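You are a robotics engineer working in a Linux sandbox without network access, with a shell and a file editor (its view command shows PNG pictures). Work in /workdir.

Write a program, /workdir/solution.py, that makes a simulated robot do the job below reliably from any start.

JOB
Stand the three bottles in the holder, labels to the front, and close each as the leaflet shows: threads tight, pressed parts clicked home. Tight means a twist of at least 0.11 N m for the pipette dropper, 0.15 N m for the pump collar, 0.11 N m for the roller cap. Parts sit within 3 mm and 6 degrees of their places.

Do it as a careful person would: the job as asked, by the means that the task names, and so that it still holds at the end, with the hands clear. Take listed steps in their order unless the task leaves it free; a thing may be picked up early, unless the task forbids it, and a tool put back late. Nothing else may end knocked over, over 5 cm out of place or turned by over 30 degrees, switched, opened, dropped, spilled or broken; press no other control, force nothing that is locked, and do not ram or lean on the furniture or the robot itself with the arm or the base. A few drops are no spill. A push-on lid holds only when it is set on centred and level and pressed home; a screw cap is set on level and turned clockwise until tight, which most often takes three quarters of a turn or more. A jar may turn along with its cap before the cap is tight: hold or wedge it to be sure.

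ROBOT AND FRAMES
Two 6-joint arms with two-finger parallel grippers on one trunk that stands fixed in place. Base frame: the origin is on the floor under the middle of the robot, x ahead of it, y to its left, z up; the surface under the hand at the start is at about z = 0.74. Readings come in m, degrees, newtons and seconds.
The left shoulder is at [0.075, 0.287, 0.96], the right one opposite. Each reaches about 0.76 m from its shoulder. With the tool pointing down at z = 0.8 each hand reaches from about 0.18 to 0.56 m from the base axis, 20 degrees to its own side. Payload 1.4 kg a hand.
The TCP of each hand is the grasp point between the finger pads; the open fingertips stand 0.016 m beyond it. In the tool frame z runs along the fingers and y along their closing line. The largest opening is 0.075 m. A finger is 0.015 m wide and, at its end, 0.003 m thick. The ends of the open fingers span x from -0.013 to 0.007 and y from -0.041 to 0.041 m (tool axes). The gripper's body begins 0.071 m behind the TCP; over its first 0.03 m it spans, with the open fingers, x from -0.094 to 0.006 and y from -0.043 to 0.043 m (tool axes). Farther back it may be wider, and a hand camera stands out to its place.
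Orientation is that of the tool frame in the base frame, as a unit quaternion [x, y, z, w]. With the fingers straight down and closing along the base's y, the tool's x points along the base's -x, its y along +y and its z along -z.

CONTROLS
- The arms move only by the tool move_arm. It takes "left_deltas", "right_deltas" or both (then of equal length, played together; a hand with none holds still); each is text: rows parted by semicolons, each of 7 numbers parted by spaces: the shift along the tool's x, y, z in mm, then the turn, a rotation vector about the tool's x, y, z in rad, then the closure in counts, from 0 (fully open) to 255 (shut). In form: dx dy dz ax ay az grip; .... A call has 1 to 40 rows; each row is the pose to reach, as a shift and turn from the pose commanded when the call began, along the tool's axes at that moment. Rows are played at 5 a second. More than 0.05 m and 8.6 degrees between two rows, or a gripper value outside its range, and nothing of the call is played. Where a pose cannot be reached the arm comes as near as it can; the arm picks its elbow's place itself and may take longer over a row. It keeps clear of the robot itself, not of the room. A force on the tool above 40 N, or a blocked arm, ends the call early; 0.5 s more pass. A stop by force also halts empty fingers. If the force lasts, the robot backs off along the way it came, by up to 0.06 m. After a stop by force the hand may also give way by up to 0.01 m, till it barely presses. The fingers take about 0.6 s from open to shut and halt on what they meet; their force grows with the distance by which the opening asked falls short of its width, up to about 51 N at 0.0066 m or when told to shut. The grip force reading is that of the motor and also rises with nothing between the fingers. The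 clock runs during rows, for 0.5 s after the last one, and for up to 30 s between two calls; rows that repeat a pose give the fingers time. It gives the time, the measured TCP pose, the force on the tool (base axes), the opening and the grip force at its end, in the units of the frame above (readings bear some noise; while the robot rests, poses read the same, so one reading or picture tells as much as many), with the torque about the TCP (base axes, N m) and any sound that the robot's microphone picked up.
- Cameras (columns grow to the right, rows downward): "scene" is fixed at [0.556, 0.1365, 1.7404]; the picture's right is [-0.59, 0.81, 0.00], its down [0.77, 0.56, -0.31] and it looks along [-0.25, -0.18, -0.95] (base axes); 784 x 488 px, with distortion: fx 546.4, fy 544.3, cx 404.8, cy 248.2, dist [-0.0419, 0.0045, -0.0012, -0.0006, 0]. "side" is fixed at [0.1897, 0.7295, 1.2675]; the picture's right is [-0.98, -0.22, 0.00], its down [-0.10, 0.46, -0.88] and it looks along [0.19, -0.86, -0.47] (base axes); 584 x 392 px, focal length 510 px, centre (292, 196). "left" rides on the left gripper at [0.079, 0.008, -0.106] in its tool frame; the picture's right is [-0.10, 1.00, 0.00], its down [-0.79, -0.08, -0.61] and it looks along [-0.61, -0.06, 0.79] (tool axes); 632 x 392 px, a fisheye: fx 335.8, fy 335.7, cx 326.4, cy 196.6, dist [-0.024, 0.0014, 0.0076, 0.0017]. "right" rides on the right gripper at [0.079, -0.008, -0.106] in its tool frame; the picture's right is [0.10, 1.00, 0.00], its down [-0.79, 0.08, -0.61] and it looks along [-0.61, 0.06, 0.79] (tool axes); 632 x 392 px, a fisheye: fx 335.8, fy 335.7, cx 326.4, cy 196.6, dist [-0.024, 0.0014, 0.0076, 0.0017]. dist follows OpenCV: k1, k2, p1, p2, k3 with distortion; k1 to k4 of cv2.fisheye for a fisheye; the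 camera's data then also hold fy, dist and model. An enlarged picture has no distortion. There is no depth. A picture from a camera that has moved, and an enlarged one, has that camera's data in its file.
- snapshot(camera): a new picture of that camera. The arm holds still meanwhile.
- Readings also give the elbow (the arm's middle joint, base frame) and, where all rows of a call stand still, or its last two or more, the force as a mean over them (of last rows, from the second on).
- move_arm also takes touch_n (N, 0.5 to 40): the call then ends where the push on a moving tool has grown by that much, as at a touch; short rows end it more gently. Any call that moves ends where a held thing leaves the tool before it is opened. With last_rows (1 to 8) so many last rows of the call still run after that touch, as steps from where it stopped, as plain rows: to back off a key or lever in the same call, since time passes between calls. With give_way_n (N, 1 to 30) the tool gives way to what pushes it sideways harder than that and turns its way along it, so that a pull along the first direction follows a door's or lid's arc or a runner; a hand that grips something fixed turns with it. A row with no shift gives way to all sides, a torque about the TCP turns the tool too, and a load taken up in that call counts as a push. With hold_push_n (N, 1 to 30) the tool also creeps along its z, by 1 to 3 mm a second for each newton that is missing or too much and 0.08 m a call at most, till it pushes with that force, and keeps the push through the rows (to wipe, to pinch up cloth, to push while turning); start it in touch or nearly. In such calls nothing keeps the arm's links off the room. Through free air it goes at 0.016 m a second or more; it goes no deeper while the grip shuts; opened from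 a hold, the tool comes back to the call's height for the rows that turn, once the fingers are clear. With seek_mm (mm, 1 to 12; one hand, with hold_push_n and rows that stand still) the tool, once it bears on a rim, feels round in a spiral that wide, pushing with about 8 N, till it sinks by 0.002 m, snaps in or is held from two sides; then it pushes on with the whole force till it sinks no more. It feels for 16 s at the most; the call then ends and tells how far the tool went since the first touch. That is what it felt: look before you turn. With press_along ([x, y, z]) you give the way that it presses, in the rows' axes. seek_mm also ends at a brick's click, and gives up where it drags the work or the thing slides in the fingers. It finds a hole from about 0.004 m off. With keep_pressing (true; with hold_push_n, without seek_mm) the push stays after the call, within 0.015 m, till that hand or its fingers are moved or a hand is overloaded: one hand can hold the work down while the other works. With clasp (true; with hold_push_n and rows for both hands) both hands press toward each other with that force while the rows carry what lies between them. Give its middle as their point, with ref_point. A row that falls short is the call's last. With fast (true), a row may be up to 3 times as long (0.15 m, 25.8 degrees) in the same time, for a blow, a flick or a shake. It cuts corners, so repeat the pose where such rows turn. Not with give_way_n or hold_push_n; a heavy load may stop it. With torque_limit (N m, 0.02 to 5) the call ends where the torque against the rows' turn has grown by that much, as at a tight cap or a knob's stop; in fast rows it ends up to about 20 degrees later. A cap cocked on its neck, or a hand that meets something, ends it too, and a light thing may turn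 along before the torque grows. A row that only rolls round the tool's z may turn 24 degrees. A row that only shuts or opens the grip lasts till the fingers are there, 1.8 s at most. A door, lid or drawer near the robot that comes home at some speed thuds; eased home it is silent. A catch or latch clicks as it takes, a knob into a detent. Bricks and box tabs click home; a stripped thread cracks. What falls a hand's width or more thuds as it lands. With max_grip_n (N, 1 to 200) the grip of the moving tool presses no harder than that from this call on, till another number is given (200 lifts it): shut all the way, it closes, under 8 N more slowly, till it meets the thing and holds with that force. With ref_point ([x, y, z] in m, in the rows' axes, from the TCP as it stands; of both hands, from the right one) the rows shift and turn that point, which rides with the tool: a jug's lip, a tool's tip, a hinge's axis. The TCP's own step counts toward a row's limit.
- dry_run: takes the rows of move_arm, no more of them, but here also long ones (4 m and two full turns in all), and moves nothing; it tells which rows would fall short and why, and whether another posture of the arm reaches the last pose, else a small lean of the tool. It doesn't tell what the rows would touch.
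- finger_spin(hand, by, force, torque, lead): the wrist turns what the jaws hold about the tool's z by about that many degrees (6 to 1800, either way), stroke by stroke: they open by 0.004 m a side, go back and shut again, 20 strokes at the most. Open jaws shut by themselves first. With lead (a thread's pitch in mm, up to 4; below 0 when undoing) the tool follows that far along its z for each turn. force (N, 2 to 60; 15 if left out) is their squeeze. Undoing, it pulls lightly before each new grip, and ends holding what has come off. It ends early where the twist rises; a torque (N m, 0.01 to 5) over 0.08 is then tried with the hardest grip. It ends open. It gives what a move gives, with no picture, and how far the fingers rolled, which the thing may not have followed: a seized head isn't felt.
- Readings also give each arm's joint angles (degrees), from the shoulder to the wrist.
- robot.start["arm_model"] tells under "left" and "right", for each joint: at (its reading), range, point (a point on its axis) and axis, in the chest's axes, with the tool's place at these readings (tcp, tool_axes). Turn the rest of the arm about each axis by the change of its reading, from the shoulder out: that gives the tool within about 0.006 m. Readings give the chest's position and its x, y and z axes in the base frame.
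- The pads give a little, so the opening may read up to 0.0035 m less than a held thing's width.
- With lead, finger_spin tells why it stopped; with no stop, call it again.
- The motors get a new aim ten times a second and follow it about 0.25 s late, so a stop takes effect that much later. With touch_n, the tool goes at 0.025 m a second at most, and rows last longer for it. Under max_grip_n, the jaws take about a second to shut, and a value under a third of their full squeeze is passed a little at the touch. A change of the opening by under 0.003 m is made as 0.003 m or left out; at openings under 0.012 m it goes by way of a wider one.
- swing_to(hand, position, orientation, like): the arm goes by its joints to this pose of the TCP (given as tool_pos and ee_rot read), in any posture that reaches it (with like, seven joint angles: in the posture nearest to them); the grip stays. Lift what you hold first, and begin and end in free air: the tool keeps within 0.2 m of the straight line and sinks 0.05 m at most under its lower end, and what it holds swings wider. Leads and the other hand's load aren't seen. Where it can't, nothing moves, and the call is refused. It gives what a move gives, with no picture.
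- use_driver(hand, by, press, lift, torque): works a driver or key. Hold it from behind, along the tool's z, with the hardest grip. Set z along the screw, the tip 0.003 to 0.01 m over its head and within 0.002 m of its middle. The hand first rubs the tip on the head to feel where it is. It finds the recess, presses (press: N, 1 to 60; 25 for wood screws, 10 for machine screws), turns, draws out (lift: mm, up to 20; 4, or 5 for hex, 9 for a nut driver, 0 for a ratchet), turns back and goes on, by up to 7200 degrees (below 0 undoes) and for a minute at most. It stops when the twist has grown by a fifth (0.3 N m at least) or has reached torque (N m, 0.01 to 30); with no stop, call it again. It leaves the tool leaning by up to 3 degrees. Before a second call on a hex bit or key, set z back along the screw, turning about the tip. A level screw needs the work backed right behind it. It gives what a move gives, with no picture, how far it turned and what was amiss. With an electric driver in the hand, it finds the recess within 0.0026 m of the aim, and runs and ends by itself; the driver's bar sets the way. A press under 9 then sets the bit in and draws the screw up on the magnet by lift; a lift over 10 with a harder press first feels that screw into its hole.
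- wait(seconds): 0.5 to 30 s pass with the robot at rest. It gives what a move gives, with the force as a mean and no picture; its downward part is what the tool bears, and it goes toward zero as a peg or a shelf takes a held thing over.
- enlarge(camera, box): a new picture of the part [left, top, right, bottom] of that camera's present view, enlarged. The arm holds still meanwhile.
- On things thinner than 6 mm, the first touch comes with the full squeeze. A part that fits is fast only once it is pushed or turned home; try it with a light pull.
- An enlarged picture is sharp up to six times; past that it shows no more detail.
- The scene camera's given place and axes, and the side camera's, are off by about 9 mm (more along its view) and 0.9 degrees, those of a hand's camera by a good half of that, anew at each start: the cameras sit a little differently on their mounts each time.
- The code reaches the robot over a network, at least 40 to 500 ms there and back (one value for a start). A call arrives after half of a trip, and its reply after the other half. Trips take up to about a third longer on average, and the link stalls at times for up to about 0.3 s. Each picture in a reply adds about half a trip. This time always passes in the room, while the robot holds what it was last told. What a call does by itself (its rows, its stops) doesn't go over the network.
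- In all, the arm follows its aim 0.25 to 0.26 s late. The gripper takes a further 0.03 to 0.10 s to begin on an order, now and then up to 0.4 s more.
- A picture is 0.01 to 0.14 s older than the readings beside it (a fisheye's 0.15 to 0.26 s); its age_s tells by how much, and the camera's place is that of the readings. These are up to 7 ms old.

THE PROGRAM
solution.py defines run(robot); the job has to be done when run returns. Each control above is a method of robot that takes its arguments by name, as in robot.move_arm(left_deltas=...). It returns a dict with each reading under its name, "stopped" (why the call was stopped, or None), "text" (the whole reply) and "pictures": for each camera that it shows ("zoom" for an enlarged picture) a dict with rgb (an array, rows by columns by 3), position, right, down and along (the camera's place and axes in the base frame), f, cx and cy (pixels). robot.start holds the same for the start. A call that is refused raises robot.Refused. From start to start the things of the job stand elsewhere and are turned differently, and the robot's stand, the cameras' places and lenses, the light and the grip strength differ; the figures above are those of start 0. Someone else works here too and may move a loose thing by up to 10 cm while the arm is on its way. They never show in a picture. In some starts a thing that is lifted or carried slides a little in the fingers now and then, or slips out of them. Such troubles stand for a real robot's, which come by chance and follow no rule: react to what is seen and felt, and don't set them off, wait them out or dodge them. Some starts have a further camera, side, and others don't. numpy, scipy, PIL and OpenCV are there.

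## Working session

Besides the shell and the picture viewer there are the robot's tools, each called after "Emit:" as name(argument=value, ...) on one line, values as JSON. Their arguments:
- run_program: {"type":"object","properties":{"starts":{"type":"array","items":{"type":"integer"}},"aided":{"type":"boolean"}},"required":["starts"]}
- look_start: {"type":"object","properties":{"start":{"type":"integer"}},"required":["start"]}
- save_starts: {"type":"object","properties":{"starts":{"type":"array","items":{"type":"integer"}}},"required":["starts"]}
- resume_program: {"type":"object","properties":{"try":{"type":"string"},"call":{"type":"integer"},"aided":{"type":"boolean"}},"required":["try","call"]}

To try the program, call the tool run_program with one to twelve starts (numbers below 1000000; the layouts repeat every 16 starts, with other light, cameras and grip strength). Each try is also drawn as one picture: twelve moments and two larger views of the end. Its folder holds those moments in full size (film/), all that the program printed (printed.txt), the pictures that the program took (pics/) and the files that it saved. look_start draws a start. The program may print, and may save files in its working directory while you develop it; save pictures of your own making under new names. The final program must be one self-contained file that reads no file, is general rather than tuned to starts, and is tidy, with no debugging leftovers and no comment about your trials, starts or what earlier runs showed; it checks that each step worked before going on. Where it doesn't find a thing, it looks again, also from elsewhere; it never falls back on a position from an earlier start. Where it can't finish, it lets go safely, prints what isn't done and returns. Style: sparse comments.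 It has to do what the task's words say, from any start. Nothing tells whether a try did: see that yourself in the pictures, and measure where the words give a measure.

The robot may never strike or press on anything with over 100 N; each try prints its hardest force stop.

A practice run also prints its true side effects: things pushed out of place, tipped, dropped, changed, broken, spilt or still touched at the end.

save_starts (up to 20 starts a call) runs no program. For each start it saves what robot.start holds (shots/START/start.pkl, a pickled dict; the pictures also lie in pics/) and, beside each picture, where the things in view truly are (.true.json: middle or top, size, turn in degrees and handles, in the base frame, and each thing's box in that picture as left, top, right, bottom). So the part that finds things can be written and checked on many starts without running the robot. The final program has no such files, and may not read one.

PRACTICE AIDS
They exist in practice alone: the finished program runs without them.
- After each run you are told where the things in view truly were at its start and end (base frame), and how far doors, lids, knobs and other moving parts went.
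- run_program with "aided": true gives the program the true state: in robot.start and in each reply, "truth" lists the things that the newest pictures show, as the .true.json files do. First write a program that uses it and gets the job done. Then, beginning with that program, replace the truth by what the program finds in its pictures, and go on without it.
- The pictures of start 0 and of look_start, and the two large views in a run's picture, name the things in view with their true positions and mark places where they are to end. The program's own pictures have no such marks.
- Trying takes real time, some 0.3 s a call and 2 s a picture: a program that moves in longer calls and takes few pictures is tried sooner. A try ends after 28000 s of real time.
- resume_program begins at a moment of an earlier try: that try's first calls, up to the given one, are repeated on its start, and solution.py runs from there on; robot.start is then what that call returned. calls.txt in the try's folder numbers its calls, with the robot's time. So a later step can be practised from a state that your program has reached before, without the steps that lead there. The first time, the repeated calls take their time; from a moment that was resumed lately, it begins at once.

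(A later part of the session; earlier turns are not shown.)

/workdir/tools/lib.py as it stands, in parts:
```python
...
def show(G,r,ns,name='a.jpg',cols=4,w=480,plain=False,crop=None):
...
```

```bash
cd /workdir && cat src/f_arm.py src/g_plan.py src/h_cell.py
```

```text
# ---------------------------------------------------------------- the arms

# Half the width of each joint's dead band, and each joint's stiffness in N mm per radian.
FRICTION = np.array([0.35, 1.2, 1.0, 0.8, 0.6, 0.65]) * DEG
STIFFNESS = np.array([80.0, 80.0, 80.0, 10.0, 10.0, 10.0]) * 1000
LEAD = np.array([0.35, 1.45, 0.95, 1.0, 0.7, 0.65]) * DEG
SHOULDER_ONLY = np.eye(6)[1]
WIDEST = 75.0


class Arm:
    """One arm. Its moves are lists of joint angles, as read; the belief says where those truly put the hand."""

    def __init__(self, cell, side, start):
        self.cell, self.side = cell, side
        self.chain = Chain(start["arm_model"][side], np.array(start["chest position"]))
        self.lens = start["pictures"][side]
        self.joints = Joints(cell.belief, self.chain, self.angles(start))
        self.mount = inv(self.chain.fk(self.q)) @ camera_pose(self.lens)
        self.tool = Frame(cell.belief, self.joints, np.eye(4), doubt(0.5, 0.7, 0.3, 0.3))
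        self.camera = Frame(cell.belief, self.tool, self.mount, doubt(4.5, 6.5, 0.7, 0.7))
        self.width = start[side + "_width"] * 1000
        self.opening = WIDEST
        self.aim = None
        self.sag = np.array([0, 0.2, 0.2, 0, 0, 0]) * DEG
        self.held = None

    @property
    def q(self):
        return self.joints.q

    def angles(self, reply):
        """The joint readings, sharpened by the tool's reading."""
        q = self.chain.joints(reply[self.side + "_joint angles"])
        T, J = self.chain.fk(q), self.chain.jacobian(q)
        R = Rotation.from_quat(reply[self.side + "_ee_rot"]).as_matrix()
        off = np.r_[np.array(reply[self.side + "_tool_pos"]) * 1000 - T[:3, 3], rotvec(R @ T[:3, :3].T)]
        JW = J.T / np.repeat([0.07, 0.0008], 3) ** 2
        return q + np.linalg.solve(JW @ J + np.eye(6) / (0.035 * DEG) ** 2, JW @ off)

    def note(self, reply):
        q = self.angles(reply)
        self.joints.moved_to(q, 0.03 * (np.abs(q - self.q).max() > 0.2 * DEG))
        self.width = reply[self.side + "_width"] * 1000
        self.force = np.array(reply[self.side + "_force"], float)
        self.torque = np.array(reply[self.side + "_wrist_torque"], float)

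    def solve(self, T):
        """The joint readings at which the tool is truly at T."""
        q = self.chain.ik(inv(self.joints.origin()) @ T @ inv(self.tool.local))
        return None if q is None else q - self.joints.offsets()

    def tool_at(self, q):
        return self.joints.origin() @ self.chain.fk(q + self.joints.offsets()) @ self.tool.local

    def swing(self, q):
        T = self.chain.fk(q)
        self.cell.call("swing_to", hand=self.side, position=list(T[:3, 3] / 1000),
                       orientation=list(Rotation.from_matrix(T[:3, :3]).as_quat()))
        self.aim = q

    def play(self, aims, openings=None, **options):
        """Sends the motors through the aims, a row each, with more rows where a step is too long."""
        if self.aim is None:
            self.swing(self.q)
        rows, last = [], self.aim
        for q, opening in zip(aims, openings or [self.opening] * len(aims)):
            step = twist(inv(self.chain.fk(last)) @ self.chain.fk(q))
            n = int(max(norm(step[:3]) / 47, norm(step[3:]) / (8.2 * DEG)) / (3 if options.get("fast") else 1)) + 1
            rows += [(last + (q - last) * (i + 1) / n, opening) for i in range(n)]
            last = q
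        for first in range(0, len(rows), 40):
            back, text = inv(self.chain.fk(self.aim)), []
            for q, self.opening in rows[first:first + 40]:
                closure = round(255 * (1 - self.opening / WIDEST))
                text.append("%.3f %.3f %.3f %.6f %.6f %.6f %d" % (*twist(back @ self.chain.fk(q)), closure))
            self.aim = q
            reply = self.cell.call("move_arm", **{self.side + "_deltas": "; ".join(text)}, **options)
            dump('move', (self.side, np.array([r[0] for r in rows[first:first + 40]]), self.q, self.force, self.torque, self.width, options, reply['stopped']))  #D
            if reply["stopped"]:
                self.aim = None
                break
        return reply

    def led(self, path):
        """Aims that run ahead of each moving joint by its friction."""
        at, aim, aims = self.q, self.q, []
        for q in path:
            moves = np.abs(q - at) > 0.15 * DEG
            aim = np.where(moves, q + LEAD * np.sign(q - at), aim)
            at = np.where(moves, q, at)
            aims.append(aim - self.sag)
        return aims

    def follow(self, path, **options):
        aims = self.led(path)
        return self.play(aims + aims[-1:], **options)

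    def settle(self, q, free):
        """Rocks some joints about q less and less, so that they stop amid their dead bands. Friction holds the rest."""
        rocking = np.zeros(6)
        rocking[free] = (FRICTION * [1, 1, -1, -1, 1, 1])[free]
        sizes = np.linspace(3.8, 1.3, 20) * (-1) ** np.arange(20)
        self.play([q - self.sag + size * rocking for size in [*sizes, 0, 0]], fast=True)
        self.sag[free] += 0.4 * np.clip(self.q - q, -0.4 * DEG, 0.4 * DEG)[free]
        dbg('  settle', free, (self.q - q) / DEG)  #D

    def nudged(self, point, target, free):
        """Joint angles that bring a point of the tool to the target, or to its height, by some joints only."""
        q = self.q.copy()
        for _ in range(4):
            at = apply(self.tool_at(q), point)
            J = np.array([apply(self.tool_at(q + 1e-4 * np.eye(6)[j]), point) - at for j in free]).T / 1e-4
            q[free] += np.linalg.lstsq(J[-len(free):], (target - at)[-len(free):], rcond=0.02)[0]
        return q

    def steps(self, a, b, step):
        """Joint angles evenly between two postures."""
        x = twist(inv(self.chain.fk(a)) @ self.chain.fk(b))
        n = int(max(norm(x[:3]) / step, norm(x[3:]) / (7.5 * DEG)) + 0.9)
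        return [a + (b - a) * (i + 1) / n for i in range(n)]

    def line(self, T, step=12.0, start=None):
        """Joint angles along the straight way to T."""
        A = self.tool.pose() if start is None else start
        x = twist(inv(A) @ T)
        n = int(max(norm(x[:3]) / step, norm(x[3:]) / (6 * DEG))) + 1
        path = [self.solve(between(A, T, (i + 1) / n)) for i in range(n)]
        if any(q is None for q in path):
            raise Failed("the %s arm can't reach" % self.side)
        return path

    def load(self, q, force, torque=(0, 0, 0)):
        """How far the aims have to lie beyond q for the tool to push so."""
        return self.chain.jacobian(q).T @ np.r_[force, 1000 * np.asarray(torque, float)] / STIFFNESS

    def picture(self, point, span):
        """An enlarged picture that is about span wide at the point."""
        x, y, z = apply(inv(self.camera.pose()), point)
        size = np.array(self.lens["rgb"].shape[1::-1])
        angle = np.arctan2(np.hypot(x, y), z)
        bent = angle * (1 + np.polyval([*self.lens["dist"][::-1], 0], angle ** 2))
        middle = self.lens["f"] * bent * unit([x, y]) + [self.lens["cx"], self.lens["cy"]]
        share = np.clip(2 * self.lens["f"] * np.arctan(span / 2 / norm([x, y, z])) / size[0], 1 / 6, 0.75)
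        half = size * share / 2
        middle = np.clip(middle, half, size - half)
        reply = self.cell.call("enlarge", camera=self.side, box=[int(v) for v in (*(middle - half), *(middle + half))])
        view = View(reply["pictures"]["zoom"])
        q = self.chain.ik(view.camera @ inv(self.mount))
        if q is not None and np.abs(q - self.q).max() < 1.5 * DEG:
            self.joints.moved_to(q)
        view.camera = self.camera.pose()
        return view
# ---------------------------------------------------------------- planning

TIP = 15.8
SPINS = np.arange(36) * 10 * DEG
LEANS = np.array([0, 8, 15, 22, 28, 34, 40, 46]) * DEG

# The hand as boxes (x from, x to, y from, y to, z from, z to), with y to either side; the fingers' y counts from the pad.
FINGER_BOXES = np.array([[-9, 6, 0, 3.5, 11, TIP], [-14, 6, 0, 4.5, 6, 11], [-23, 6, 0, 6.5, -4, 6],
                         [-32, 6, 0, 9, -14, -4], [-48, 7, 0, 16, -30, -14], [-70, 8, 0, 26, -55, -30]], float)
BODY_BOXES = np.array([[-100, 12, 0, 62, -135, -52], [-92, 4, 0, 48, -240, -135],
                       [60, 112, 0, 30, -142, -90], [0, 70, 0, 22, -150, -105]], float)
CORNERS = np.array([[x, y, z] for x in (0, 1) for y in (2, 3) for z in (4, 5)])


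class Hold:
    """How a round thing is held: where on its axis, how wide it is there, and with what squeeze."""

    def __init__(self, height, width, squeeze, play, span, depth=0.0):
        self.height, self.width, self.squeeze, self.depth = height, width, squeeze, depth
        self.play, self.span = play, span
        self.opening = width + 13

    def tool(self, T, spin, lean):
        pad = [-3 if self.depth else min(3, 8 * lean), 0, TIP - self.depth]
        return T @ tool_pose([0, 0, self.height], spin, lean) @ pose(np.negative(pad))


class Room:
    """What a hand has to keep clear of."""

    def __init__(self, things, without=()):
        skins = [apply(t.pose(), t.skin) for t in things if t.known and t not in without]
        self.points = np.vstack(skins + [np.zeros((1, 3))])
        self.groups = [apply(t.pose(), t.solid.hull()) for t in things if t.known and not isinstance(t.parent.parent, Joints)]
        self.nearest_back = min([g[:, 0].max() for g in self.groups if np.ptp(g[:, :2], axis=0).max() > 110] + [700])

    def back(self, p):
        """The leaflet leans back from somewhere behind the things."""
        near = [g[:, 0].max() for g in self.groups if norm(g.mean(0)[:2] - p[:2]) < 150]
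        return max(near + [self.nearest_back]) + 25

    def clearance(self, T, opening):
        boxes = np.vstack([FINGER_BOXES + np.array([0, 0, 1, 1, 0, 0]) * opening / 2, BODY_BOXES])
        P = apply(inv(T), self.points[self.points[:, 2] > T[2, 3] - 140])
        P[:, 1] = np.abs(P[:, 1])
        P = P[(P[:, 1] < 80) & (np.abs(P[:, 0]) < 130) & (P[:, 2] < 36), None]
        outside = np.maximum(boxes[:, ::2] - P, P - boxes[:, 1::2])
        gaps = np.linalg.norm(np.maximum(outside, 0), axis=2) + np.minimum(outside.max(2), 0)
        corners = boxes[:, CORNERS]
        corners = apply(T, np.concatenate([corners, corners * [1, -1, 1]], 1))
        floor = min(corners[:4, :, 2].min() - TABLE + 2, corners[4:, :, 2].min() - TABLE - 9)
        wall = (self.back(T[:3, 3]) + 0.36 * (corners[..., 2] - TABLE) - corners[..., 0]).min()
        return min(gaps.min(initial=20), floor, wall)


def strain(arm, T):
    """What it costs the arm to take a pose; without end if it can't."""
    q = arm.solve(T)
    room = -1 if q is None else arm.chain.room(q) / DEG
    return np.inf if room < 3 else 0.1 * max(0, 13 - room) + 0.25 * q[5] ** 2 + 0.3 * q[4] ** 2


def posture_cost(arm, room, T, opening, lift):
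    cost = max(strain(arm, T), strain(arm, raised(T, lift)))
    if np.isfinite(cost):
        gap = room.clearance(T, opening)
        cost += np.inf if gap < 0.5 else 0.06 * max(0, 9 - gap) ** 2
    return cost


def spin_costs(arm, room, T, hold, lean, lift):
    return np.array([posture_cost(arm, room, hold.tool(T, spin, lean), hold.opening, lift) for spin in SPINS])


def lean_cost(lean):
    return ((lean - 12 * DEG) / (17 * DEG)) ** 2


def upright(T):
    return pose(T[:3, 3], rot_z(bearing(T[:3, 0])))
# ---------------------------------------------------------------- the cell

class Cell:
    """The robot and what is known of the things before it."""

    def __init__(self, robot):
        self.robot = robot
        self.belief = Belief()
        self.arms = [Arm(self, side, robot.start) for side in ("left", "right")]
        self.things = {name: Thing(self.belief, name) for name in SHAPES}
        self.clicked = False

    def call(self, name, **arguments):
        reply = getattr(self.robot, name)(**arguments)
        if reply.get("clock") is not None:
            for arm in self.arms:
                arm.note(reply)
        self.clicked |= "click" in reply["text"]
        return reply

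    def room(self, *without):
        return Room(self.things.values(), without)

    def blockers(self, arm, but=None):
        back = inv(arm.camera.pose())
        things = [(t.solid, back @ t.pose()) for t in self.things.values() if t.known and t is not but]
        return things + [(Fingers(arm.width, 0.6), inv(arm.camera.local))]

    def see(self, view, arm, thing, least=0.45):
        return measure(view, arm.camera, thing, thing.solid, self.blockers(arm, thing), least)

    def look(self, arm, point, span, *things):
        view = arm.picture(point, span)
        return [self.see(view, arm, thing) for thing in things]

    def lowest(self, arm, q):
        T = arm.tool_at(q)
        corners = np.vstack([FINGER_BOXES, BODY_BOXES])[:, CORNERS].reshape(-1, 3)
        points = [corners, corners * [1, -1, 1]] + ([apply(arm.held.local, arm.held.solid.hull())] if arm.held else [])
        return apply(T, np.vstack(points))[:, 2].min()

    def lifted(self, arm, q, level, straight):
        """The posture raised until all of the hand is above the level: straight up where the arm reaches."""
        rise = level - self.lowest(arm, q)
        higher = arm.solve(raised(arm.tool_at(q), rise)) if straight and rise > 0 else None
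        if higher is not None and arm.chain.room(higher) > 0:
            return higher
        for _ in range(60):
            if self.lowest(arm, q) >= level:
                break
            q = q - DEG * SHOULDER_ONLY
        return q

    def travel(self, arm, goal, opening=None):
        """Goes up, across above all things, and down to the goal."""
        tops = [apply(t.pose(), t.solid.hull())[:, 2].max() for t in self.things.values() if t.known and t is not arm.held]
        level = max(tops + [TABLE + 87]) + 14
        start, end = self.lifted(arm, arm.q, level, True), self.lifted(arm, goal, level, True)
        across = [self.lifted(arm, q, level - 2, False) for q in arm.steps(start, end, 34)]
        up, down = arm.steps(arm.q, start, 24), arm.steps(end, goal, 20)
        aims = arm.led(up + across + down + [goal])
        arm.play(aims, [arm.opening] * len(up) + [opening or arm.opening] * (len(aims) - len(up)))

    def park(self, arm):
        q = np.array([np.sign(arm.chain.base[1]) * 32, 0, 8, -98, 0, 0]) * DEG
        if np.abs(arm.q - q).max() > 4 * DEG:
            self.travel(arm, q)

    def make_way(self, arm):
        self.park(self.arms[arm is self.arms[0]])
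```

```bash
cd /workdir && cat src/j_hands.py src/k_job.py exp/dev.py exp/m1.py tools/mk.py tools/show.py
```

```text
# ---------------------------------------------------------------- handling

class Seat:
    """Where a part goes on its base. Heights count from the seated part: the one at which it is clear of the base,
    the one at which it first meets it, and that of the lip that meets."""

    def __init__(self, base, place, clear, entry, lip=0.0):
        self.base, self.local, self.clear, self.entry, self.lip = base, place, clear, entry, lip

    def pose(self):
        return self.base.pose() @ self.local

    def offset(self, part):
        """Where the part's lip is, seen from where it is to be."""
        return apply(inv(self.pose()) @ part.pose(), [0, 0, self.lip]) - [0, 0, self.lip]


def close_in(cell, arm, part, hold, spin, lean, others=()):
    """Brings the open fingers round the part."""
    def goal():
        return hold.tool(part.pose(), spin, lean)

    def middle():
        return apply(part.pose(), [0, 0, hold.height])

    for _ in range(4):
        pad = apply(inv(goal()), middle())
        miss = apply(inv(arm.tool.pose()), middle()) - pad
        drop = (apply(arm.tool.pose(), pad) - middle())[2]
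        dbg(' close in', miss, drop)  #D
        if norm(miss) > 8:
            arm.follow(arm.line(goal(), 10))
        elif abs(drop) < hold.play and np.abs(miss[:2]).max() < 1.6:
            return
        arm.settle(arm.nudged(pad, middle(), [1, 3, 4]), [1, 3, 4])
        cell.look(arm, middle(), hold.span, part, *others)


def grip(arm, squeeze):
    arm.play([arm.q - arm.sag] * 3, [0] * 3, max_grip_n=squeeze)


def let_go(arm, opening):
    arm.play([arm.q - arm.sag] * 3, [arm.opening, opening, opening])


def pick(cell, arm, part, hold, spin, lean, lift):
    cell.make_way(arm)
    over = arm.solve(hold.tool(part.pose(), spin, lean))
    top = apply(part.pose(), part.solid.hull())[:, 2].max()
    cell.travel(arm, cell.lifted(arm, over, top + 16, True), hold.opening)
    if not cell.look(arm, apply(part.pose(), [0, 0, hold.height]), 1.5 * hold.span, part)[0]:
        raise Failed("the %s isn't where it was" % part.name)
    close_in(cell, arm, part, hold, spin, lean)
    grip(arm, hold.squeeze)
    dbg(' gripped', arm.width)  #D
    if abs(arm.width + 1 - hold.width) > 4:
        raise Failed("the fingers missed the %s" % part.name)
    part.attach(arm.tool)
    arm.held = part
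    about = adjoint(pose([0, 0, hold.height + 3]))
    part.loosen(about @ doubt(1.0, 0.5, 1.5, 1.5) @ about.T)
    _, H, _ = cell.belief.relative(arm.tool, part)
    across = (part.local[:3, :3] @ adjoint(pose([0, 0, -hold.height - 3]))[:3] @ H)[1:2]
    cell.belief.assume(across, -apply(part.local, [0, 0, hold.height + 3])[1:2], [0.3])
    arm.follow(arm.line(raised(arm.tool.pose(), lift), 10))
    if not cell.look(arm, apply(part.pose(), bounds(part.solid)[0]), hold.span, part)[0]:
        raise Failed("the %s isn't in the hand" % part.name)


def tool_over(arm, seat, turn, rise):
    return seat.pose() @ pose([0, 0, rise], rot_z(turn)) @ inv(arm.held.local)


def line_up(cell, arm, seat, turn, span):
    """Holds the part over its seat so that the shoulder alone can swing it in."""
    part = arm.held
    meeting = arm.solve(tool_over(arm, seat, turn, seat.entry))
    hover = meeting - SHOULDER_ONLY * 9 / norm((part.place() - arm.chain.base)[:2])
    arm.follow(arm.line(arm.tool_at(hover), 8))
    for attempt in range(5):
        target = apply(seat.pose(), [0, 0, seat.entry + seat.lip])
        cell.look(arm, target, span, part, seat.base)
        lip, target = apply(part.local, [0, 0, seat.lip]), apply(seat.pose(), [0, 0, seat.entry + seat.lip])
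        miss = apply(arm.tool_at(arm.nudged(lip, target, [1])), lip) - target
        dbg(' line up', miss, 'gap', seat.offset(part)[2] - seat.entry, 'tilt', rotvec(inv(seat.pose() @ pose(R=rot_z(turn))) @ part.pose()) / DEG)  #D
        if norm(miss) < 0.3 + 0.08 * attempt:
            break
        q = arm.nudged(lip, target, [1, 3, 4])
        q[1] = arm.q[1]
        arm.settle(q, [3, 4])


def swing_in(arm, seat, depth):
    """Lowers the part by the shoulder while friction holds the other joints."""
    part, held = arm.held, arm.q - arm.sag
    lip = apply(part.local, [0, 0, seat.lip])
    fall = arm.nudged(lip, apply(seat.pose(), [0, 0, seat.entry + seat.lip - depth]), [1])[1] - arm.q[1]
    arm.play([held + SHOULDER_ONLY * x for x in np.linspace(0.8 * LEAD[1], LEAD[1] + 0.2 * DEG + fall, 6)])
    dbg(' swung in', seat.offset(part), 'entry', seat.entry, arm.force)  #D


def bear_down(arm, sink, force, rows=4):
    """Goes straight down by some way and then pushes."""
    path = arm.line(raised(arm.tool.pose(), -max(sink, 0.1)), 5)
    goal = path[-1]
    aims = arm.led(path) if sink > 4 else []
    aims += [goal - arm.sag + arm.load(goal, [0, 0, -f]) for f in np.linspace(4, force, rows)]
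    arm.play(aims)
    return goal


def press(cell, arm, sink, most):
    """Pushes harder and harder until there is a click."""
    cell.clicked = False
    goal = bear_down(arm, sink, 8)
    for force in np.arange(12, most + 1, 4):
        if cell.clicked:
            break
        arm.play([goal - arm.sag + arm.load(goal, [0, 0, -force])] * 2)
        dbg(' press', force, arm.force, arm.tool.place() - arm.tool_at(goal)[:3, 3], cell.clicked)  #D
    arm.play([(arm.aim + goal) / 2, goal - arm.sag])
    return cell.clicked


def leave(cell, arm, seat, turn, hold):
    part = arm.held
    let_go(arm, hold.opening)
    arm.held = None
    part.put(seat.base, seat.local @ pose(R=rot_z(turn)), doubt(0.7, 2.5, 1.5, 1.5))
    top = apply(part.pose(), part.solid.hull())[:, 2].max()
    arm.follow(arm.steps(arm.q, cell.lifted(arm, arm.q, top + 8, True), 10))
    cell.look(arm, apply(part.pose(), [0, 0, hold.height]), 1.3 * hold.span, seat.base, part)
    dbg(' left', part.name, seat.offset(part), rotvec(inv(seat.local) @ part.local) / DEG)  #D


def bring(cell, arm, seat, turn, hold):
    part = arm.held
    cell.travel(arm, arm.solve(tool_over(arm, seat, turn, seat.clear + 18)))
    holder = cell.things["holder"]
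    bases = [holder] + [seat.base] * isinstance(seat.base, Thing) * (seat.base is not holder)
    cell.look(arm, apply(seat.pose(), [0, 0, seat.entry]), 170, *bases)
    line_up(cell, arm, seat, turn, 1.3 * hold.span)


def best_carry(cell, part, hold, seat, lift, fixed_turn=False):
    """The cheapest arm, lean and spins for taking a standing part to its seat."""
    room, best = cell.room(part), (np.inf,)
    for arm in cell.arms:
        for lean in LEANS:
            here = spin_costs(arm, room, part.pose(), hold, lean, lift)
            there = spin_costs(arm, room, seat.pose(), hold, lean, seat.clear + 20)
            i, j = ((here + there).argmin(),) * 2 if fixed_turn else (here.argmin(), there.argmin())
            cost = here[i] + there[j] + lean_cost(lean)
            if cost < best[0]:
                best = cost, arm, lean, SPINS[i], SPINS[j] - SPINS[i]
    if len(best) == 1:
        raise Failed("no arm reaches the %s and its place" % part.name)
    dbg('PLAN', part.name, best[0], best[1].side, 'lean', best[2] / DEG, 'spin', best[3] / DEG, 'turn', best[4] / DEG)  #D
    return best


def stroke_range(cell, part, hold):
    """The arm, lean and run of spins, falling, that turn a closure farthest at little strain."""
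    room, best = cell.room(part), (np.inf,)
    for arm in cell.arms:
        for lean in LEANS:
            costs = spin_costs(arm, room, part.pose(), hold, lean, 30)
            for n in range(5, 17):
                runs = np.array([np.roll(costs, k) for k in range(n)])
                cost = runs.max(0) + lean_cost(lean) + 30 / n
                if cost.min() < best[0]:
                    best = cost.min(), arm, lean, SPINS[cost.argmin()], (n - 1) * SPINS[1]
    if len(best) == 1:
        raise Failed("no arm can turn the %s" % part.name)
    dbg('STROKES', part.name, best[0], best[1].side, np.array(best[2:]) / DEG)  #D
    return best[1:]


def screw(cell, part, hold, strokes):
    arm, lean, spin, sweep = stroke_range(cell, part, hold)
    cell.make_way(arm)
    top = apply(part.pose(), part.solid.hull())[:, 2].max()
    cell.travel(arm, cell.lifted(arm, arm.solve(hold.tool(part.pose(), spin, lean)), top + 10, True), hold.opening)
    cell.look(arm, apply(part.pose(), [0, 0, hold.height]), 1.5 * hold.span, part.parent, part)
    for stroke in range(strokes):
        close_in(cell, arm, part, hold, spin, lean, [part.parent])
        grip(arm, hold.squeeze)
        start, axis = arm.tool.pose(), part.place()
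        path = [arm.solve(turned(start, -a * UP, axis)) for a in np.linspace(0, sweep, int(sweep / (7 * DEG)) + 2)[1:]]
        for piece in np.array_split(np.array(path), 4):
            arm.play([a + arm.load(q, [0, 0, -3]) for a, q in zip(arm.led(piece), piece)])
            dbg(' turn', stroke, rotvec(arm.tool.pose() @ inv(start))[2] / DEG, 'lag', (piece[-1] - arm.q) / DEG, arm.force, arm.torque, arm.width, TRUTH(part.name), TRUTH('holder'))  #D
        let_go(arm, hold.opening)
        part.loosen(doubt(0.3, 1.0, 0.7, 0))
        if stroke < strokes - 1:
            arm.follow([arm.solve(hold.tool(part.pose(), spin - a, lean)) for a in np.linspace(sweep, 0, int(sweep / (18 * DEG)) + 2)[1:]], fast=True)
        cell.look(arm, apply(part.pose(), [0, 0, hold.height]), hold.span, part.parent, part)
        dbg(' height', part.local[:3, 3])  #D
    arm.follow(arm.steps(arm.q, cell.lifted(arm, arm.q, top + 8, True), 10))
# ---------------------------------------------------------------- the job

BOTTLES = {"brown bottle": -POCKET_PITCH, "green bottle": 0.0, "blue bottle": POCKET_PITCH}
HOLDS = {
    "brown bottle": Hold(66, 18, 35, 1.2, 120),
    "green bottle": Hold(66, 20, 35, 1.2, 120),
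    "blue bottle": Hold(66, 16, 35, 1.2, 120),
    "wiper": Hold(9.2, 17, 35, 0.6, 50),
    "dropper": Hold(60, 25, 12, 2.0, 75),
    "pump": Hold(5, 13, 25, 1.0, 75),
    "collar": Hold(4.5, 26, 20, 1.2, 60),
    "button": Hold(5, 14, 35, 1.2, 50),
    "cover": Hold(33, 33, 10, 2.5, 85),
    "ball": Hold(10, 15, 35, 0.8, 50),
    "cap": Hold(17, 24, 12, 2.5, 70),
}
# The bottle, the height of the seated part on it, and the seat's clear, entry and lip heights.
SEATS = {
    "wiper": ("brown bottle", 65.9, 8.3, 8.3, 0),
    "dropper": ("brown bottle", 11.3, 68, 68, 0),
    "pump": ("green bottle", 74.2, 58, 58, -58),
    "collar": ("green bottle", 64.8, 30.5, 12, 6),
    "button": ("green bottle", 88, 7.3, 7.3, 0),
    "cover": ("green bottle", 62.4, 40, 16.7, 0),
    "ball": ("blue bottle", 65.9, 8.3, 8.3, 0),
    "cap": ("blue bottle", 63, 25, 20, 0),
}


def seat_of(cell, name):
    if name in BOTTLES:
        depth = HOLDER_TOP - POCKET_FLOOR
        return Seat(cell.things["holder"], pose([BOTTLES[name], 0, POCKET_FLOOR]), depth, depth)
    bottle, height, *rest = SEATS[name]
    return Seat(cell.things[bottle], pose([0, 0, height]), *rest)


def put_on(cell, name, force):
    part, hold, seat = cell.things[name], HOLDS[name], seat_of(cell, name)
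    lift = 66 if name == "pump" else 15
    _, arm, lean, spin, turn = best_carry(cell, part, hold, seat, lift, name in BOTTLES)
    pick(cell, arm, part, hold, spin, lean, lift)
    MARK('held ' + name)  #D
    bring(cell, arm, seat, turn, hold)
    swing_in(arm, seat, 4)
    cell.look(arm, apply(seat.pose(), [0, 0, seat.entry + seat.lip]), 1.3 * hold.span, part, seat.base)
    dbg(' seen', seat.offset(part), TRUTH(name))  #D
    if force:
        press(cell, arm, seat.offset(part)[2], force)
    else:
        bear_down(arm, seat.offset(part)[2], 4, 2)
    dbg(' down', seat.offset(part), arm.force, TRUTH(name), TRUTH(seat.base.name))  #D
    leave(cell, arm, seat, turn, hold)
    dbg(' true', TRUTH(name), TRUTH(seat.base.name))  #D


def survey(cell):
    holder = cell.things["holder"]
    for arm in cell.arms:
        cell.park(arm)
        view = arm.picture(apply(arm.tool.pose(), [0, 0, -15]), 200)
        measure(view, arm.camera, arm.tool, Fingers(arm.width))
    for arm in cell.arms:
        cell.make_way(arm)
        way = holder.place() - arm.chain.base
        for turn, lean in ((-0.6, 0), (0.3, 15)):
            p = arm.chain.base * [1, 1, 0] + unit(way[:2] @ np.eye(2, 3)) * min(norm(way[:2]) - 40, 420) + 930 * UP
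            cell.travel(arm, arm.solve(tool_pose(p, bearing(way) + turn * np.sign(way[1]), lean * DEG)))
            cell.look(arm, holder.place(), 280, holder)
import base64, zlib, traceback
NAMES={'capping holder':'holder','dropper show bottle':'brown bottle','spray show bottle':'green bottle','roller show bottle':'blue bottle','spray pump':'pump','neck wiper':'wiper','pipette dropper':'dropper','pump collar':'collar','spray button':'button','spray cover':'cover','roller ball':'ball','roller cap':'cap','closure tray':'rack'}
DBG['truth']={}
def TRUTH(n):
    t=DBG['truth'].get(n)
    return '' if t is None else '<%s %s y%d t%d>'%(n[:6],np.round(np.r_[t['centre'][:2],t['foot_top_z']]*1000).astype(int),t['yaw'],t['tilt'])
def truepose(t):
    n=NAMES[t['name']];c=np.array(t['centre'])*1000;R=rot_z(t['yaw']*DEG)
    if n=='holder': return pose([*c[:2],740],R)@pose([0,2,0])
    if n=='rack': return pose([*c[:2],744],R)@pose([0,72,0])
    if n=='dropper' and t['tilt']>30: return pose(c,rot_z((t['yaw']-90)*DEG)@rot([0,t['tilt']*DEG,0]))@pose([0,0,-49.5])
    return pose([*c[:2],808 if n=='pump' else 744],R)
def from_truth(cell):
    for n,t in DBG['truth'].items():
        th=cell.things[n];th.known=True;th.put(cell.belief.room,truepose(t),doubt(1.5,.1,.1,.7) if n!='dropper' else doubt(2,2,3,0))
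SKIP=('belief','cell','robot','solid','skin','at','things','arms','frames')
def _enc(cell,v):
    if isinstance(v,Frame): return('@f',cell.belief.frames.index(v))
    if isinstance(v,Arm): return('@a',cell.arms.index(v))
    return v
def _dec(cell,v):
    if isinstance(v,tuple) and len(v)==2 and isinstance(v[0],str) and v[0][0]=='@': return (cell.belief.frames if v[0]=='@f' else cell.arms)[v[1]]
    return v
def state(cell):
    def d(o):
        o=dict(vars(o))
        if 'chain' in o: o['chain']=vars(o['chain'])
        if 'lens' in o: o['lens']={k:v for k,v in o['lens'].items() if k!='rgb'}
        return {k:_enc(cell,v) for k,v in o.items() if k not in SKIP}
    return dict(objs=[d(o) for o in[cell]+cell.arms+cell.belief.frames],cov=cell.belief.cov)
def restore(cell,S):
    for o,d in zip([cell]+cell.arms+cell.belief.frames,S['objs']):
        for k,v in d.items():
            if k=='chain': c=Chain.__new__(Chain);vars(c).update(v);v=c
            if k=='lens': v=dict(v,rgb=np.zeros((392,632,3),np.uint8))
            setattr(o,k,_dec(cell,v))
    n=len(S['cov']);cell.belief.cov[:n,:n]=S['cov']
def MARK(tag):
    dbg('=====',tag,'t=%.0f'%DBG.get('clock',0),'real %.0f'%(time.time()-DBG['t0']));dump('mark',(tag,zlib.compress(pickle.dumps(state(DBG['cell'])))))
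_call=Cell.call
def _logged(self,name,**k):
    DBG['calls']+=1;r=_call(self,name,**k);DBG['cell']=self
    if r.get('clock') is not None: DBG['clock']=r['clock']
    for t in r.get('truth') or[]:
        if t['name'] in NAMES: DBG['truth'][NAMES[t['name']]]=t
    extra=[l for l in r['text'].split('\n') if l and not l.startswith(('clock','left_','right_','chest','left joints','right joints','truth'))]
    if name not in('enlarge','snapshot') and(extra or r['stopped']): dbg('  TEXT',str(extra)[:400])
    return r
Cell.call=_logged
def _flush():
    if DBG.get('pic') is not None:
        P=DBG['pic'];P['fits']=[(_name(s),T,g,[(_name(b),B) for b,B in bl]) for s,T,g,bl in DBG['draw']];dump('pic',P)
    DBG['pic']=None;DBG['draw']=[]
def _name(s):
    return('F',s.width/1.02,s.margin) if isinstance(s,Fingers) else([n for n in SHAPES if SHAPES[n] is s]+['?'])[0]
_view=View.__init__
def _saved(self,p):
    _view(self,p);_flush();DBG['npic']+=1;cv2.imwrite('p%03d.jpg'%DBG['npic'],np.asarray(p['rgb'])[:,:,::-1],[1,97,cv2.IMWRITE_JPEG_SAMPLING_FACTOR,cv2.IMWRITE_JPEG_SAMPLING_FACTOR_444])
    DBG['pic']=dict({k:v for k,v in p.items() if k!='rgb'},n=DBG['npic'],at=DBG['calls'],truth=dict(DBG['truth']),state=zlib.compress(pickle.dumps(state(DBG['cell']))) if DBG.get('keep') else None);dbg(' pic',DBG['npic'],'f %d'%p['f'])
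View.__init__=_saved
def begin(robot):
    DBG['t0']=time.time()
    for t in robot.start.get('truth') or[]:
        if t['name'] in NAMES: DBG['truth'][NAMES[t['name']]]=t
    if RESUME:
        calls,start,S=pickle.loads(base64.b64decode(RESUME));now=robot.start
        class R:
            def __getattr__(s,k): return start if k=='start' else getattr(robot,k)
        cell=Cell(R());cell.robot=robot;restore(cell,pickle.loads(zlib.decompress(S)));DBG['calls']=0;DBG['base']=calls;dump('start',start)
    else:
        cell=Cell(robot);dump('start',{k:({c:dict(p,rgb=p['rgb'][:1,:1]) for c,p in v.items()} if k=='pictures' else v) for k,v in robot.start.items()})
    DBG['cell']=cell
    return cell
def steps(cell,*todo):
    for tag,f in todo:
        MARK(tag)
        try: f()
        except Exception as e:
            dbg('FAILED',traceback.format_exc()[-700:]);print('FAILED',tag,repr(e));break
    MARK('end');_flush()
def run(robot):
    c=begin(robot);from_truth(c)
    steps(c,('survey',lambda:survey(c)),*[(n,lambda n=n:put_on(c,n,0)) for n in('green bottle','brown bottle','blue bottle')],('wiper',lambda:put_on(c,'wiper',32)))
import sys,glob,base64
sys.path.insert(0,'/workdir')
from tools.lib import *
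# mk.py main.py [run tag]  -> dev solution.py (optionally resumed from a mark)
main=sys.argv[1];res=''
if len(sys.argv)>2:
    L=load(sys.argv[2]);st=[x for k,c,x in L if k=='start'][0];c,x=[(c,x) for k,c,x in L if k=='mark' and x[0]==sys.argv[3]][-1]
    res=base64.b64encode(pickle.dumps((c,st,x[1]))).decode();n=len(open(rd(sys.argv[2])+'/calls.txt').read().strip().split('\n'));last=max(c for k,c,x in L)
    print('resume',rd(sys.argv[2]),'own call',c,'of',last,'; calls.txt lines',n)
txt='\n\n'.join(open(f).read() for f in sorted(glob.glob('/workdir/src/*.py'))+['/workdir/exp/dev.py',main])+'\nRESUME=%r\n'%res
compile(txt,'solution.py','exec');open('/workdir/solution.py','w').write(txt)
import sys; sys.path.insert(0,'/workdir')
from tools.lib import *
src('a','b','c','d','e',g=globals())
a=sys.argv[2:];plain='plain' in a;ns=[]
for x in a:
    if x[0].isdigit(): r=[int(y) for y in x.split('-')];ns+=list(range(r[0],r[-1]+1))
c=min(len(ns),4 if len(ns)<=12 else 6)
show(globals(),sys.argv[1],ns,cols=c,w=min(632,1600//c if len(ns)<=12 else 1920//c),plain=plain)
```

```bash
cd /workdir && cat tools/lib.py; cat runs/010_start13/log.txt | cut -c1-220; ls runs/010_start13
```

```text
import pickle,glob,sys,cv2,numpy as np
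np.set_printoptions(precision=2,suppress=True,linewidth=200)
def rd(r):
    r=str(r)
    if '/' in r: return r
    a=r.split('.')
    return sorted(glob.glob('/workdir/runs/%03d_start%s'%(int(a[0]),a[1] if len(a)>1 else '*')))[0]
def load(r):
    o=[]
    with open(rd(r)+'/log.pkl','rb') as f:
        while 1:
            try:o.append(pickle.load(f))
            except EOFError:break
    return o
class Pic(dict):
    def __missing__(s,k):
        if k=='rgb': return cv2.imread(glob.glob(s['dir']+'/p%03d.*'%s['n'])[0])[:,:,::-1].copy()
        raise KeyError(k)
def pics(r): return [Pic(x,dir=rd(r),call=c) for k,c,x in load(r) if k=='pic']
def sheet(ims,cols,name,w=520,h=None,rgb=True):
    h=h or w;o=[]
    for i in ims:
        i=np.ascontiguousarray(i[:,:,::-1] if rgb else i);k=min(w/i.shape[1],h/i.shape[0])
        i=cv2.resize(i,(int(i.shape[1]*k),int(i.shape[0]*k)),interpolation=cv2.INTER_AREA if k<1 else cv2.INTER_CUBIC)
        c=np.zeros((h,w,3),np.uint8);c[:i.shape[0],:i.shape[1]]=i;o.append(c)
    while len(o)%cols: o.append(o[0]*0)
    cv2.imwrite('/workdir/v/'+name,np.vstack([np.hstack(o[i:i+cols]) for i in range(0,len(o),cols)]))
def src(*names,g=None):
    for n in names:
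        f=glob.glob('/workdir/src/%s_*.py'%n)[0]
        exec(compile(open(f).read(),f,'exec'),g)
def draw(v,items,k=1,blockers=(),crop=None):
    im=np.clip(v.rgb,0,255).astype(np.uint8)
    im=cv2.resize(im,None,fx=k,fy=k,interpolation=cv2.INTER_CUBIC);allp=[]
    for s,T in items:
        P,t=v.visible_edges(s,T,[b for b in list(items)+list(blockers) if b[1] is not T])
        if len(P)==0: continue
        Q,uv,n=v.outline(P,t,T);off,cl=v.nearest_edges(uv,n,2.0)
        for u,o,c in zip((uv+.5)*k-.5,off,cl):
            cv2.circle(im,(int(round(u[0])),int(round(u[1]))),1,(0,255,0) if c>.5 and abs(o)<.8 else (255,0,0),-1);allp.append(u)
    if crop is not None and allp:
        a=np.maximum(np.min(allp,0)-crop,0).astype(int);b=(np.max(allp,0)+crop).astype(int);im=im[a[1]:b[1],a[0]:b[0]]
    return im
def fitdims(G,make,x0,sig,obs,prior,rounds=3,reach=(4,3,2),gap=5,verbose=True):
    """obs: list of [view,T,mean,blockers]; refines dims and poses together (Schur complement)."""
    from scipy.spatial import cKDTree
    x=np.array(x0,float);x0=x.copy();sig=np.array(sig,float)
    for it in range(rounds*3):
        r=reach[min(it//3,len(reach)-1)];H=np.diag(1/sig**2);b=H@(x0-x);S=make(x);keep=[];res=[]
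        Sd=[make(x+0.05*np.eye(len(x))[j]) for j in range(len(x))]
        for o in obs:
            v,T,mean,bl=o[:4];pr=o[4] if len(o)>4 else prior
            P,t=v.visible_edges(S,T,bl,gap)
            if len(P)<8: continue
            Q,uv,n=v.outline(P,t,T);off,cl=v.nearest_edges(uv,n,r)
            g=np.c_[n,-(n*Q[:,:2]).sum(1)/Q[:,2]]*v.f/Q[:,2:]@T[:3,:3];J=np.c_[g,np.cross(P,g)];D=[]
            for s in Sd:
                P2,t2=s.edges(G['inv'](T)[:3,3],gap*np.linalg.norm(T[:3,3])/v.f);d,i=cKDTree(np.c_[P2,t2*3]).query(np.c_[P,t*3])
                e=P2[i]-P;tm=G['unit'](t+t2[i]);e-=tm*(e*tm).sum(1)[:,None];e[np.linalg.norm(e,axis=1)>.12]=0
                D.append((e*g).sum(1)/.05)
            D=np.array(D).T;w=cl/(1+(off/(r/3))**2)**2*min(1,60/len(P))/.3**2
            A=J.T@(w[:,None]*J)+pr;B=J.T@(w[:,None]*D);a=J.T@(w*off)+pr@G['twist'](G['inv'](T)@mean);Ai=np.linalg.inv(A)
            H+=D.T@(w[:,None]*D)-B.T@Ai@B;b+=D.T@(w*off)-B.T@Ai@a;keep.append((o,Ai,a,B));res.append((cl*np.exp(-.5*(off/.8)**2)).mean())
        dx=np.linalg.solve(H,b);x+=dx
        for o,Ai,a,B in keep:o[1]=o[1]@G['from_twist'](Ai@(a-B@dx))
    if verbose: print('dims',x,'\n  sd',np.sqrt(np.diag(np.linalg.inv(H))),'support',np.round(np.mean(res),3),np.round(np.min(res),3))
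    return x
def plots(panels,cols,name,w=260,h=220):
    """panels: list of (title,[(x,y,style,colour index)])"""
    C=[(200,0,0),(0,140,255),(0,160,0),(0,0,220),(180,0,180),(120,120,0),(0,0,0),(130,130,130)];ims=[]
    for title,ser in panels:
        im=np.full((h,w,3),255,np.uint8);X=np.concatenate([s[0] for s in ser]);Y=np.concatenate([s[1] for s in ser])
        x0,x1,y0,y1=X.min(),X.max()+1e-6,Y.min(),Y.max()+1e-6
        f=lambda x,y:(int(8+(x-x0)/(x1-x0)*(w-16)),int(h-18-(y-y0)/(y1-y0)*(h-38)))
        cv2.line(im,f(x0,0),f(x1,0),(200,)*3);cv2.line(im,f(0,y0),f(0,y1),(200,)*3);cv2.rectangle(im,(0,0),(w-1,h-1),(0,0,0))
        for x,y,st,c in ser:
            p=[f(a,b) for a,b in zip(x,y)]
            if '-' in st: cv2.polylines(im,[np.array(p)],False,C[c%8],1,cv2.LINE_AA)
            if 'o' in st:
                for q in p: cv2.circle(im,q,2,C[c%8],-1,cv2.LINE_AA)
        cv2.putText(im,title,(4,12),0,.42,(0,0,0),1,cv2.LINE_AA);cv2.putText(im,'x %.2f..%.2f  y %.2f..%.2f'%(x0,x1,y0,y1),(4,h-4),0,.42,(0,0,0),1,cv2.LINE_AA);ims.append(im)
    sheet(ims,cols,name,w,h,rgb=False)
def show(G,r,ns,name='a.jpg',cols=4,w=480,plain=False,crop=None):
    P={p['n']:p for p in pics(r)};ims=[];S=lambda n:G['Fingers'](*n[1:]) if isinstance(n,tuple) else G['SHAPES'][n]
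    for n in ns:
        p=P[n];v=G['View'](dict(p,rgb=p['rgb']));im=np.clip(v.rgb,0,255).astype(np.uint8)
        if not plain:
            for s,T,g,bl in p['fits']:
                if s=='?': continue
                Q,t=v.visible_edges(S(s),T,[(S(b),B) for b,B in bl],7)
                if len(Q)==0: continue
                _,uv,nn=v.outline(Q,t,T);off,cl=v.nearest_edges(uv,nn,2.0)
                for u,o,c in zip(uv,off,cl): cv2.circle(im,(int(round(u[0])),int(round(u[1]))),1,((0,255,0) if g else(255,255,0)) if c>.5 and abs(o)<.8 else (255,0,0),-1)
        im=np.ascontiguousarray(im[::-1,::-1] if im.shape[0]==im.shape[1] else im);cv2.putText(im,str(n),(5,28),0,1,(255,0,255),2);ims.append(im)
    sheet(ims,cols,name,w)
[0] ===== survey t=0 real 0
[3]  pic 1 f 338
[3]   fit fingers ok sup 0.94 n 123 surprise 1.2 [-1.65  2.52  0.97  0.11 -0.42 -0.61]
[6]  pic 2 f 335
[6]   fit fingers ok sup 0.88 n 116 surprise 1.4 [-5.29  2.46  5.79 -0.22  0.27 -0.26]
[8]  pic 3 f 710
[8]   fit holder ok sup 0.82 n 767 surprise 1.0 [-2.29  4.61 -1.05 -0.11  0.89  0.99]
[10]  pic 4 f 648
[10]   fit holder ok sup 0.78 n 738 surprise 3.1 [ 4.9  -2.93  0.71  0.37 -0.78 -0.87]
[13]  pic 5 f 650
[13]   fit holder ok sup 0.83 n 746 surprise 1.2 [-4.53 10.48  0.9   1.73  0.13  0.18]
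[15]  pic 6 f 607
[15]   fit holder ok sup 0.89 n 720 surprise 2.6 [ 3.59  5.8   2.19  0.51 -0.77  0.55]
[15] ===== green bottle t=32 real 59
[15] PLAN green bottle 0.365 left lean 15.000 spin 30.000 turn 0.000
[18]  pic 7 f 510
[18]   fit green bottle ok sup 0.71 n 254 surprise 2.6 [ 2.38 -4.6  -0.96 -1.26 -0.14 -0.95]
[18]  close in [ 7.35 -3.29 23.99] 25.136
[20]   settle [1, 3, 4] [-0.03  0.15 -0.07 -0.02  0.3  -0.02]
[21]  pic 8 f 740
[21]   fit green bottle ok sup 0.63 n 398 surprise 2.0 [-0.49 -0.33  0.98  0.08  0.22 -0.21]
[21]  close in [ 0.41 -0.64 -1.4 ] -1.242
[22]   settle [1, 3, 4] [ 0.06 -0.12  0.01 -0.07  0.1  -0.09]
[23]  pic 9 f 742
[23]   fit green bottle ok sup 0.62 n 403 surprise 0.7 [-0.1   0.15  0.23  0.04  0.05 -0.03]
[23]  close in [ 1.03 -1.02  0.76] 1.009
[24]  gripped 19.200
[26]  pic 10 f 820
[26]   fit green bottle ok sup 0.67 n 396 surprise 1.2 [-0.67 -1.41  0.3  -0.96 -0.06 -0.24]
[26] ===== held green bottle t=58 real 104
[28]  pic 11 f 688
[28]   fit holder ok sup 0.88 n 591 surprise 2.0 [ 2.02  0.77  1.51 -0.02 -0.45  0.7 ]
[30]  pic 12 f 700
[30]   fit green bottle ok sup 0.60 n 341 surprise 2.5 [-0.1  -0.23 -0.   -0.1   0.16  0.28]
[30]   fit holder ok sup 0.88 n 627 surprise 2.5 [ 3.01  0.09  1.42 -0.1  -0.55  0.22]
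[30]  line up [-3.07 -0.89  0.  ] gap 3.343 tilt [-0.53 -0.15  0.  ]
[31]   settle [3, 4] [-0.05  0.09 -0.03  0.3  -0.15 -0.08]
[32]  pic 13 f 699
[32]   fit green bottle ok sup 0.72 n 341 surprise 3.3 [-0.09 -0.21 -0.   -0.1   0.12  0.43]
[32]   fit holder ok sup 0.88 n 640 surprise 3.7 [-2.29 -0.99 -0.47 -0.07  0.35 -0.14]
[32]  line up [ 0.16 -0.33  0.  ] gap 3.581 tilt [-0.01 -0.53  0.46]
[33]  swung in [ 0.21 -0.37 23.82] entry 23.100 [-7.   8.2  2. ]
[34]  pic 14 f 689
[34]   fit green bottle ok sup 0.73 n 331 surprise 2.1 [-0.01 -0.08  0.03 -0.02  0.07  0.27]
[34]   fit holder ok sup 0.88 n 650 surprise 1.8 [-0.6  -0.23 -0.65  0.04  0.11 -0.04]
[34]  seen [ 1.26 -0.33 24.66] <green  [421 -59 776 850] y-33 t1>
[35]  down [ 0.4  -0.53 23.21] [-0.4  0.  10.6] <green  [421 -59 775 850] y-33 t2> <holder [417 -61 740 776] y-34 t0>
[36] FAILED 
                                                        ~~~~~~^^^^^^^
  File "solution.py", line 1290, in put_on
    leave(cell, arm, seat, turn, hold)
    ~~~~~^^^^^^^^^^^^^^^^^^^^^^^^^^^^^
  File "solution.py", line 1167, in leave
    arm.follow(arm.steps(arm.q, cell.lifted(arm, arm.q, top + 8, True), 10))
    ~~~~~~~~~~^^^^^^^^^^^^^^^^^^^^^^^^^^^^^^^^^^^^^^^^^^^^^^^^^^^^^^^^^^^^^^
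  File "solution.py", line 823, in follow
    return self.play(aims + aims[-1:], **options)
           ~~~~~~~~~^^^^^^^^^^^^^^^^^^^^^^^^^^^^^
  File "solution.py", line 809, in play
    return reply
           ^^^^^
UnboundLocalError: cannot access local variable 'reply' where it is not associated with a value

[36] ===== end t=76 real 147
calls.txt
film
film.png
log.pkl
log.txt
p001.jpg
p002.jpg
p003.jpg
p004.jpg
p005.jpg
p006.jpg
p007.jpg
p008.jpg
p009.jpg
p010.jpg
p011.jpg
p012.jpg
p013.jpg
p014.jpg
pics
printed.txt
solution.py
```

```bash
cd /workdir && cat > /tmp/s.py <<'E'
import sys; sys.path.insert(0,'/workdir')
from tools.lib import *
src('a','b','c','d','e',g=globals())
show(globals(),'10',[10,14],cols=2,w=900,name='a.jpg')
show(globals(),'10',[10,14],cols=2,w=900,name='b.jpg',plain=True)
E
python3 /tmp/s.py; cat runs/010_start13/printed.txt | tail -20
```

```text
FAILED green bottle UnboundLocalError("cannot access local variable 'reply' where it is not associated with a value")
```

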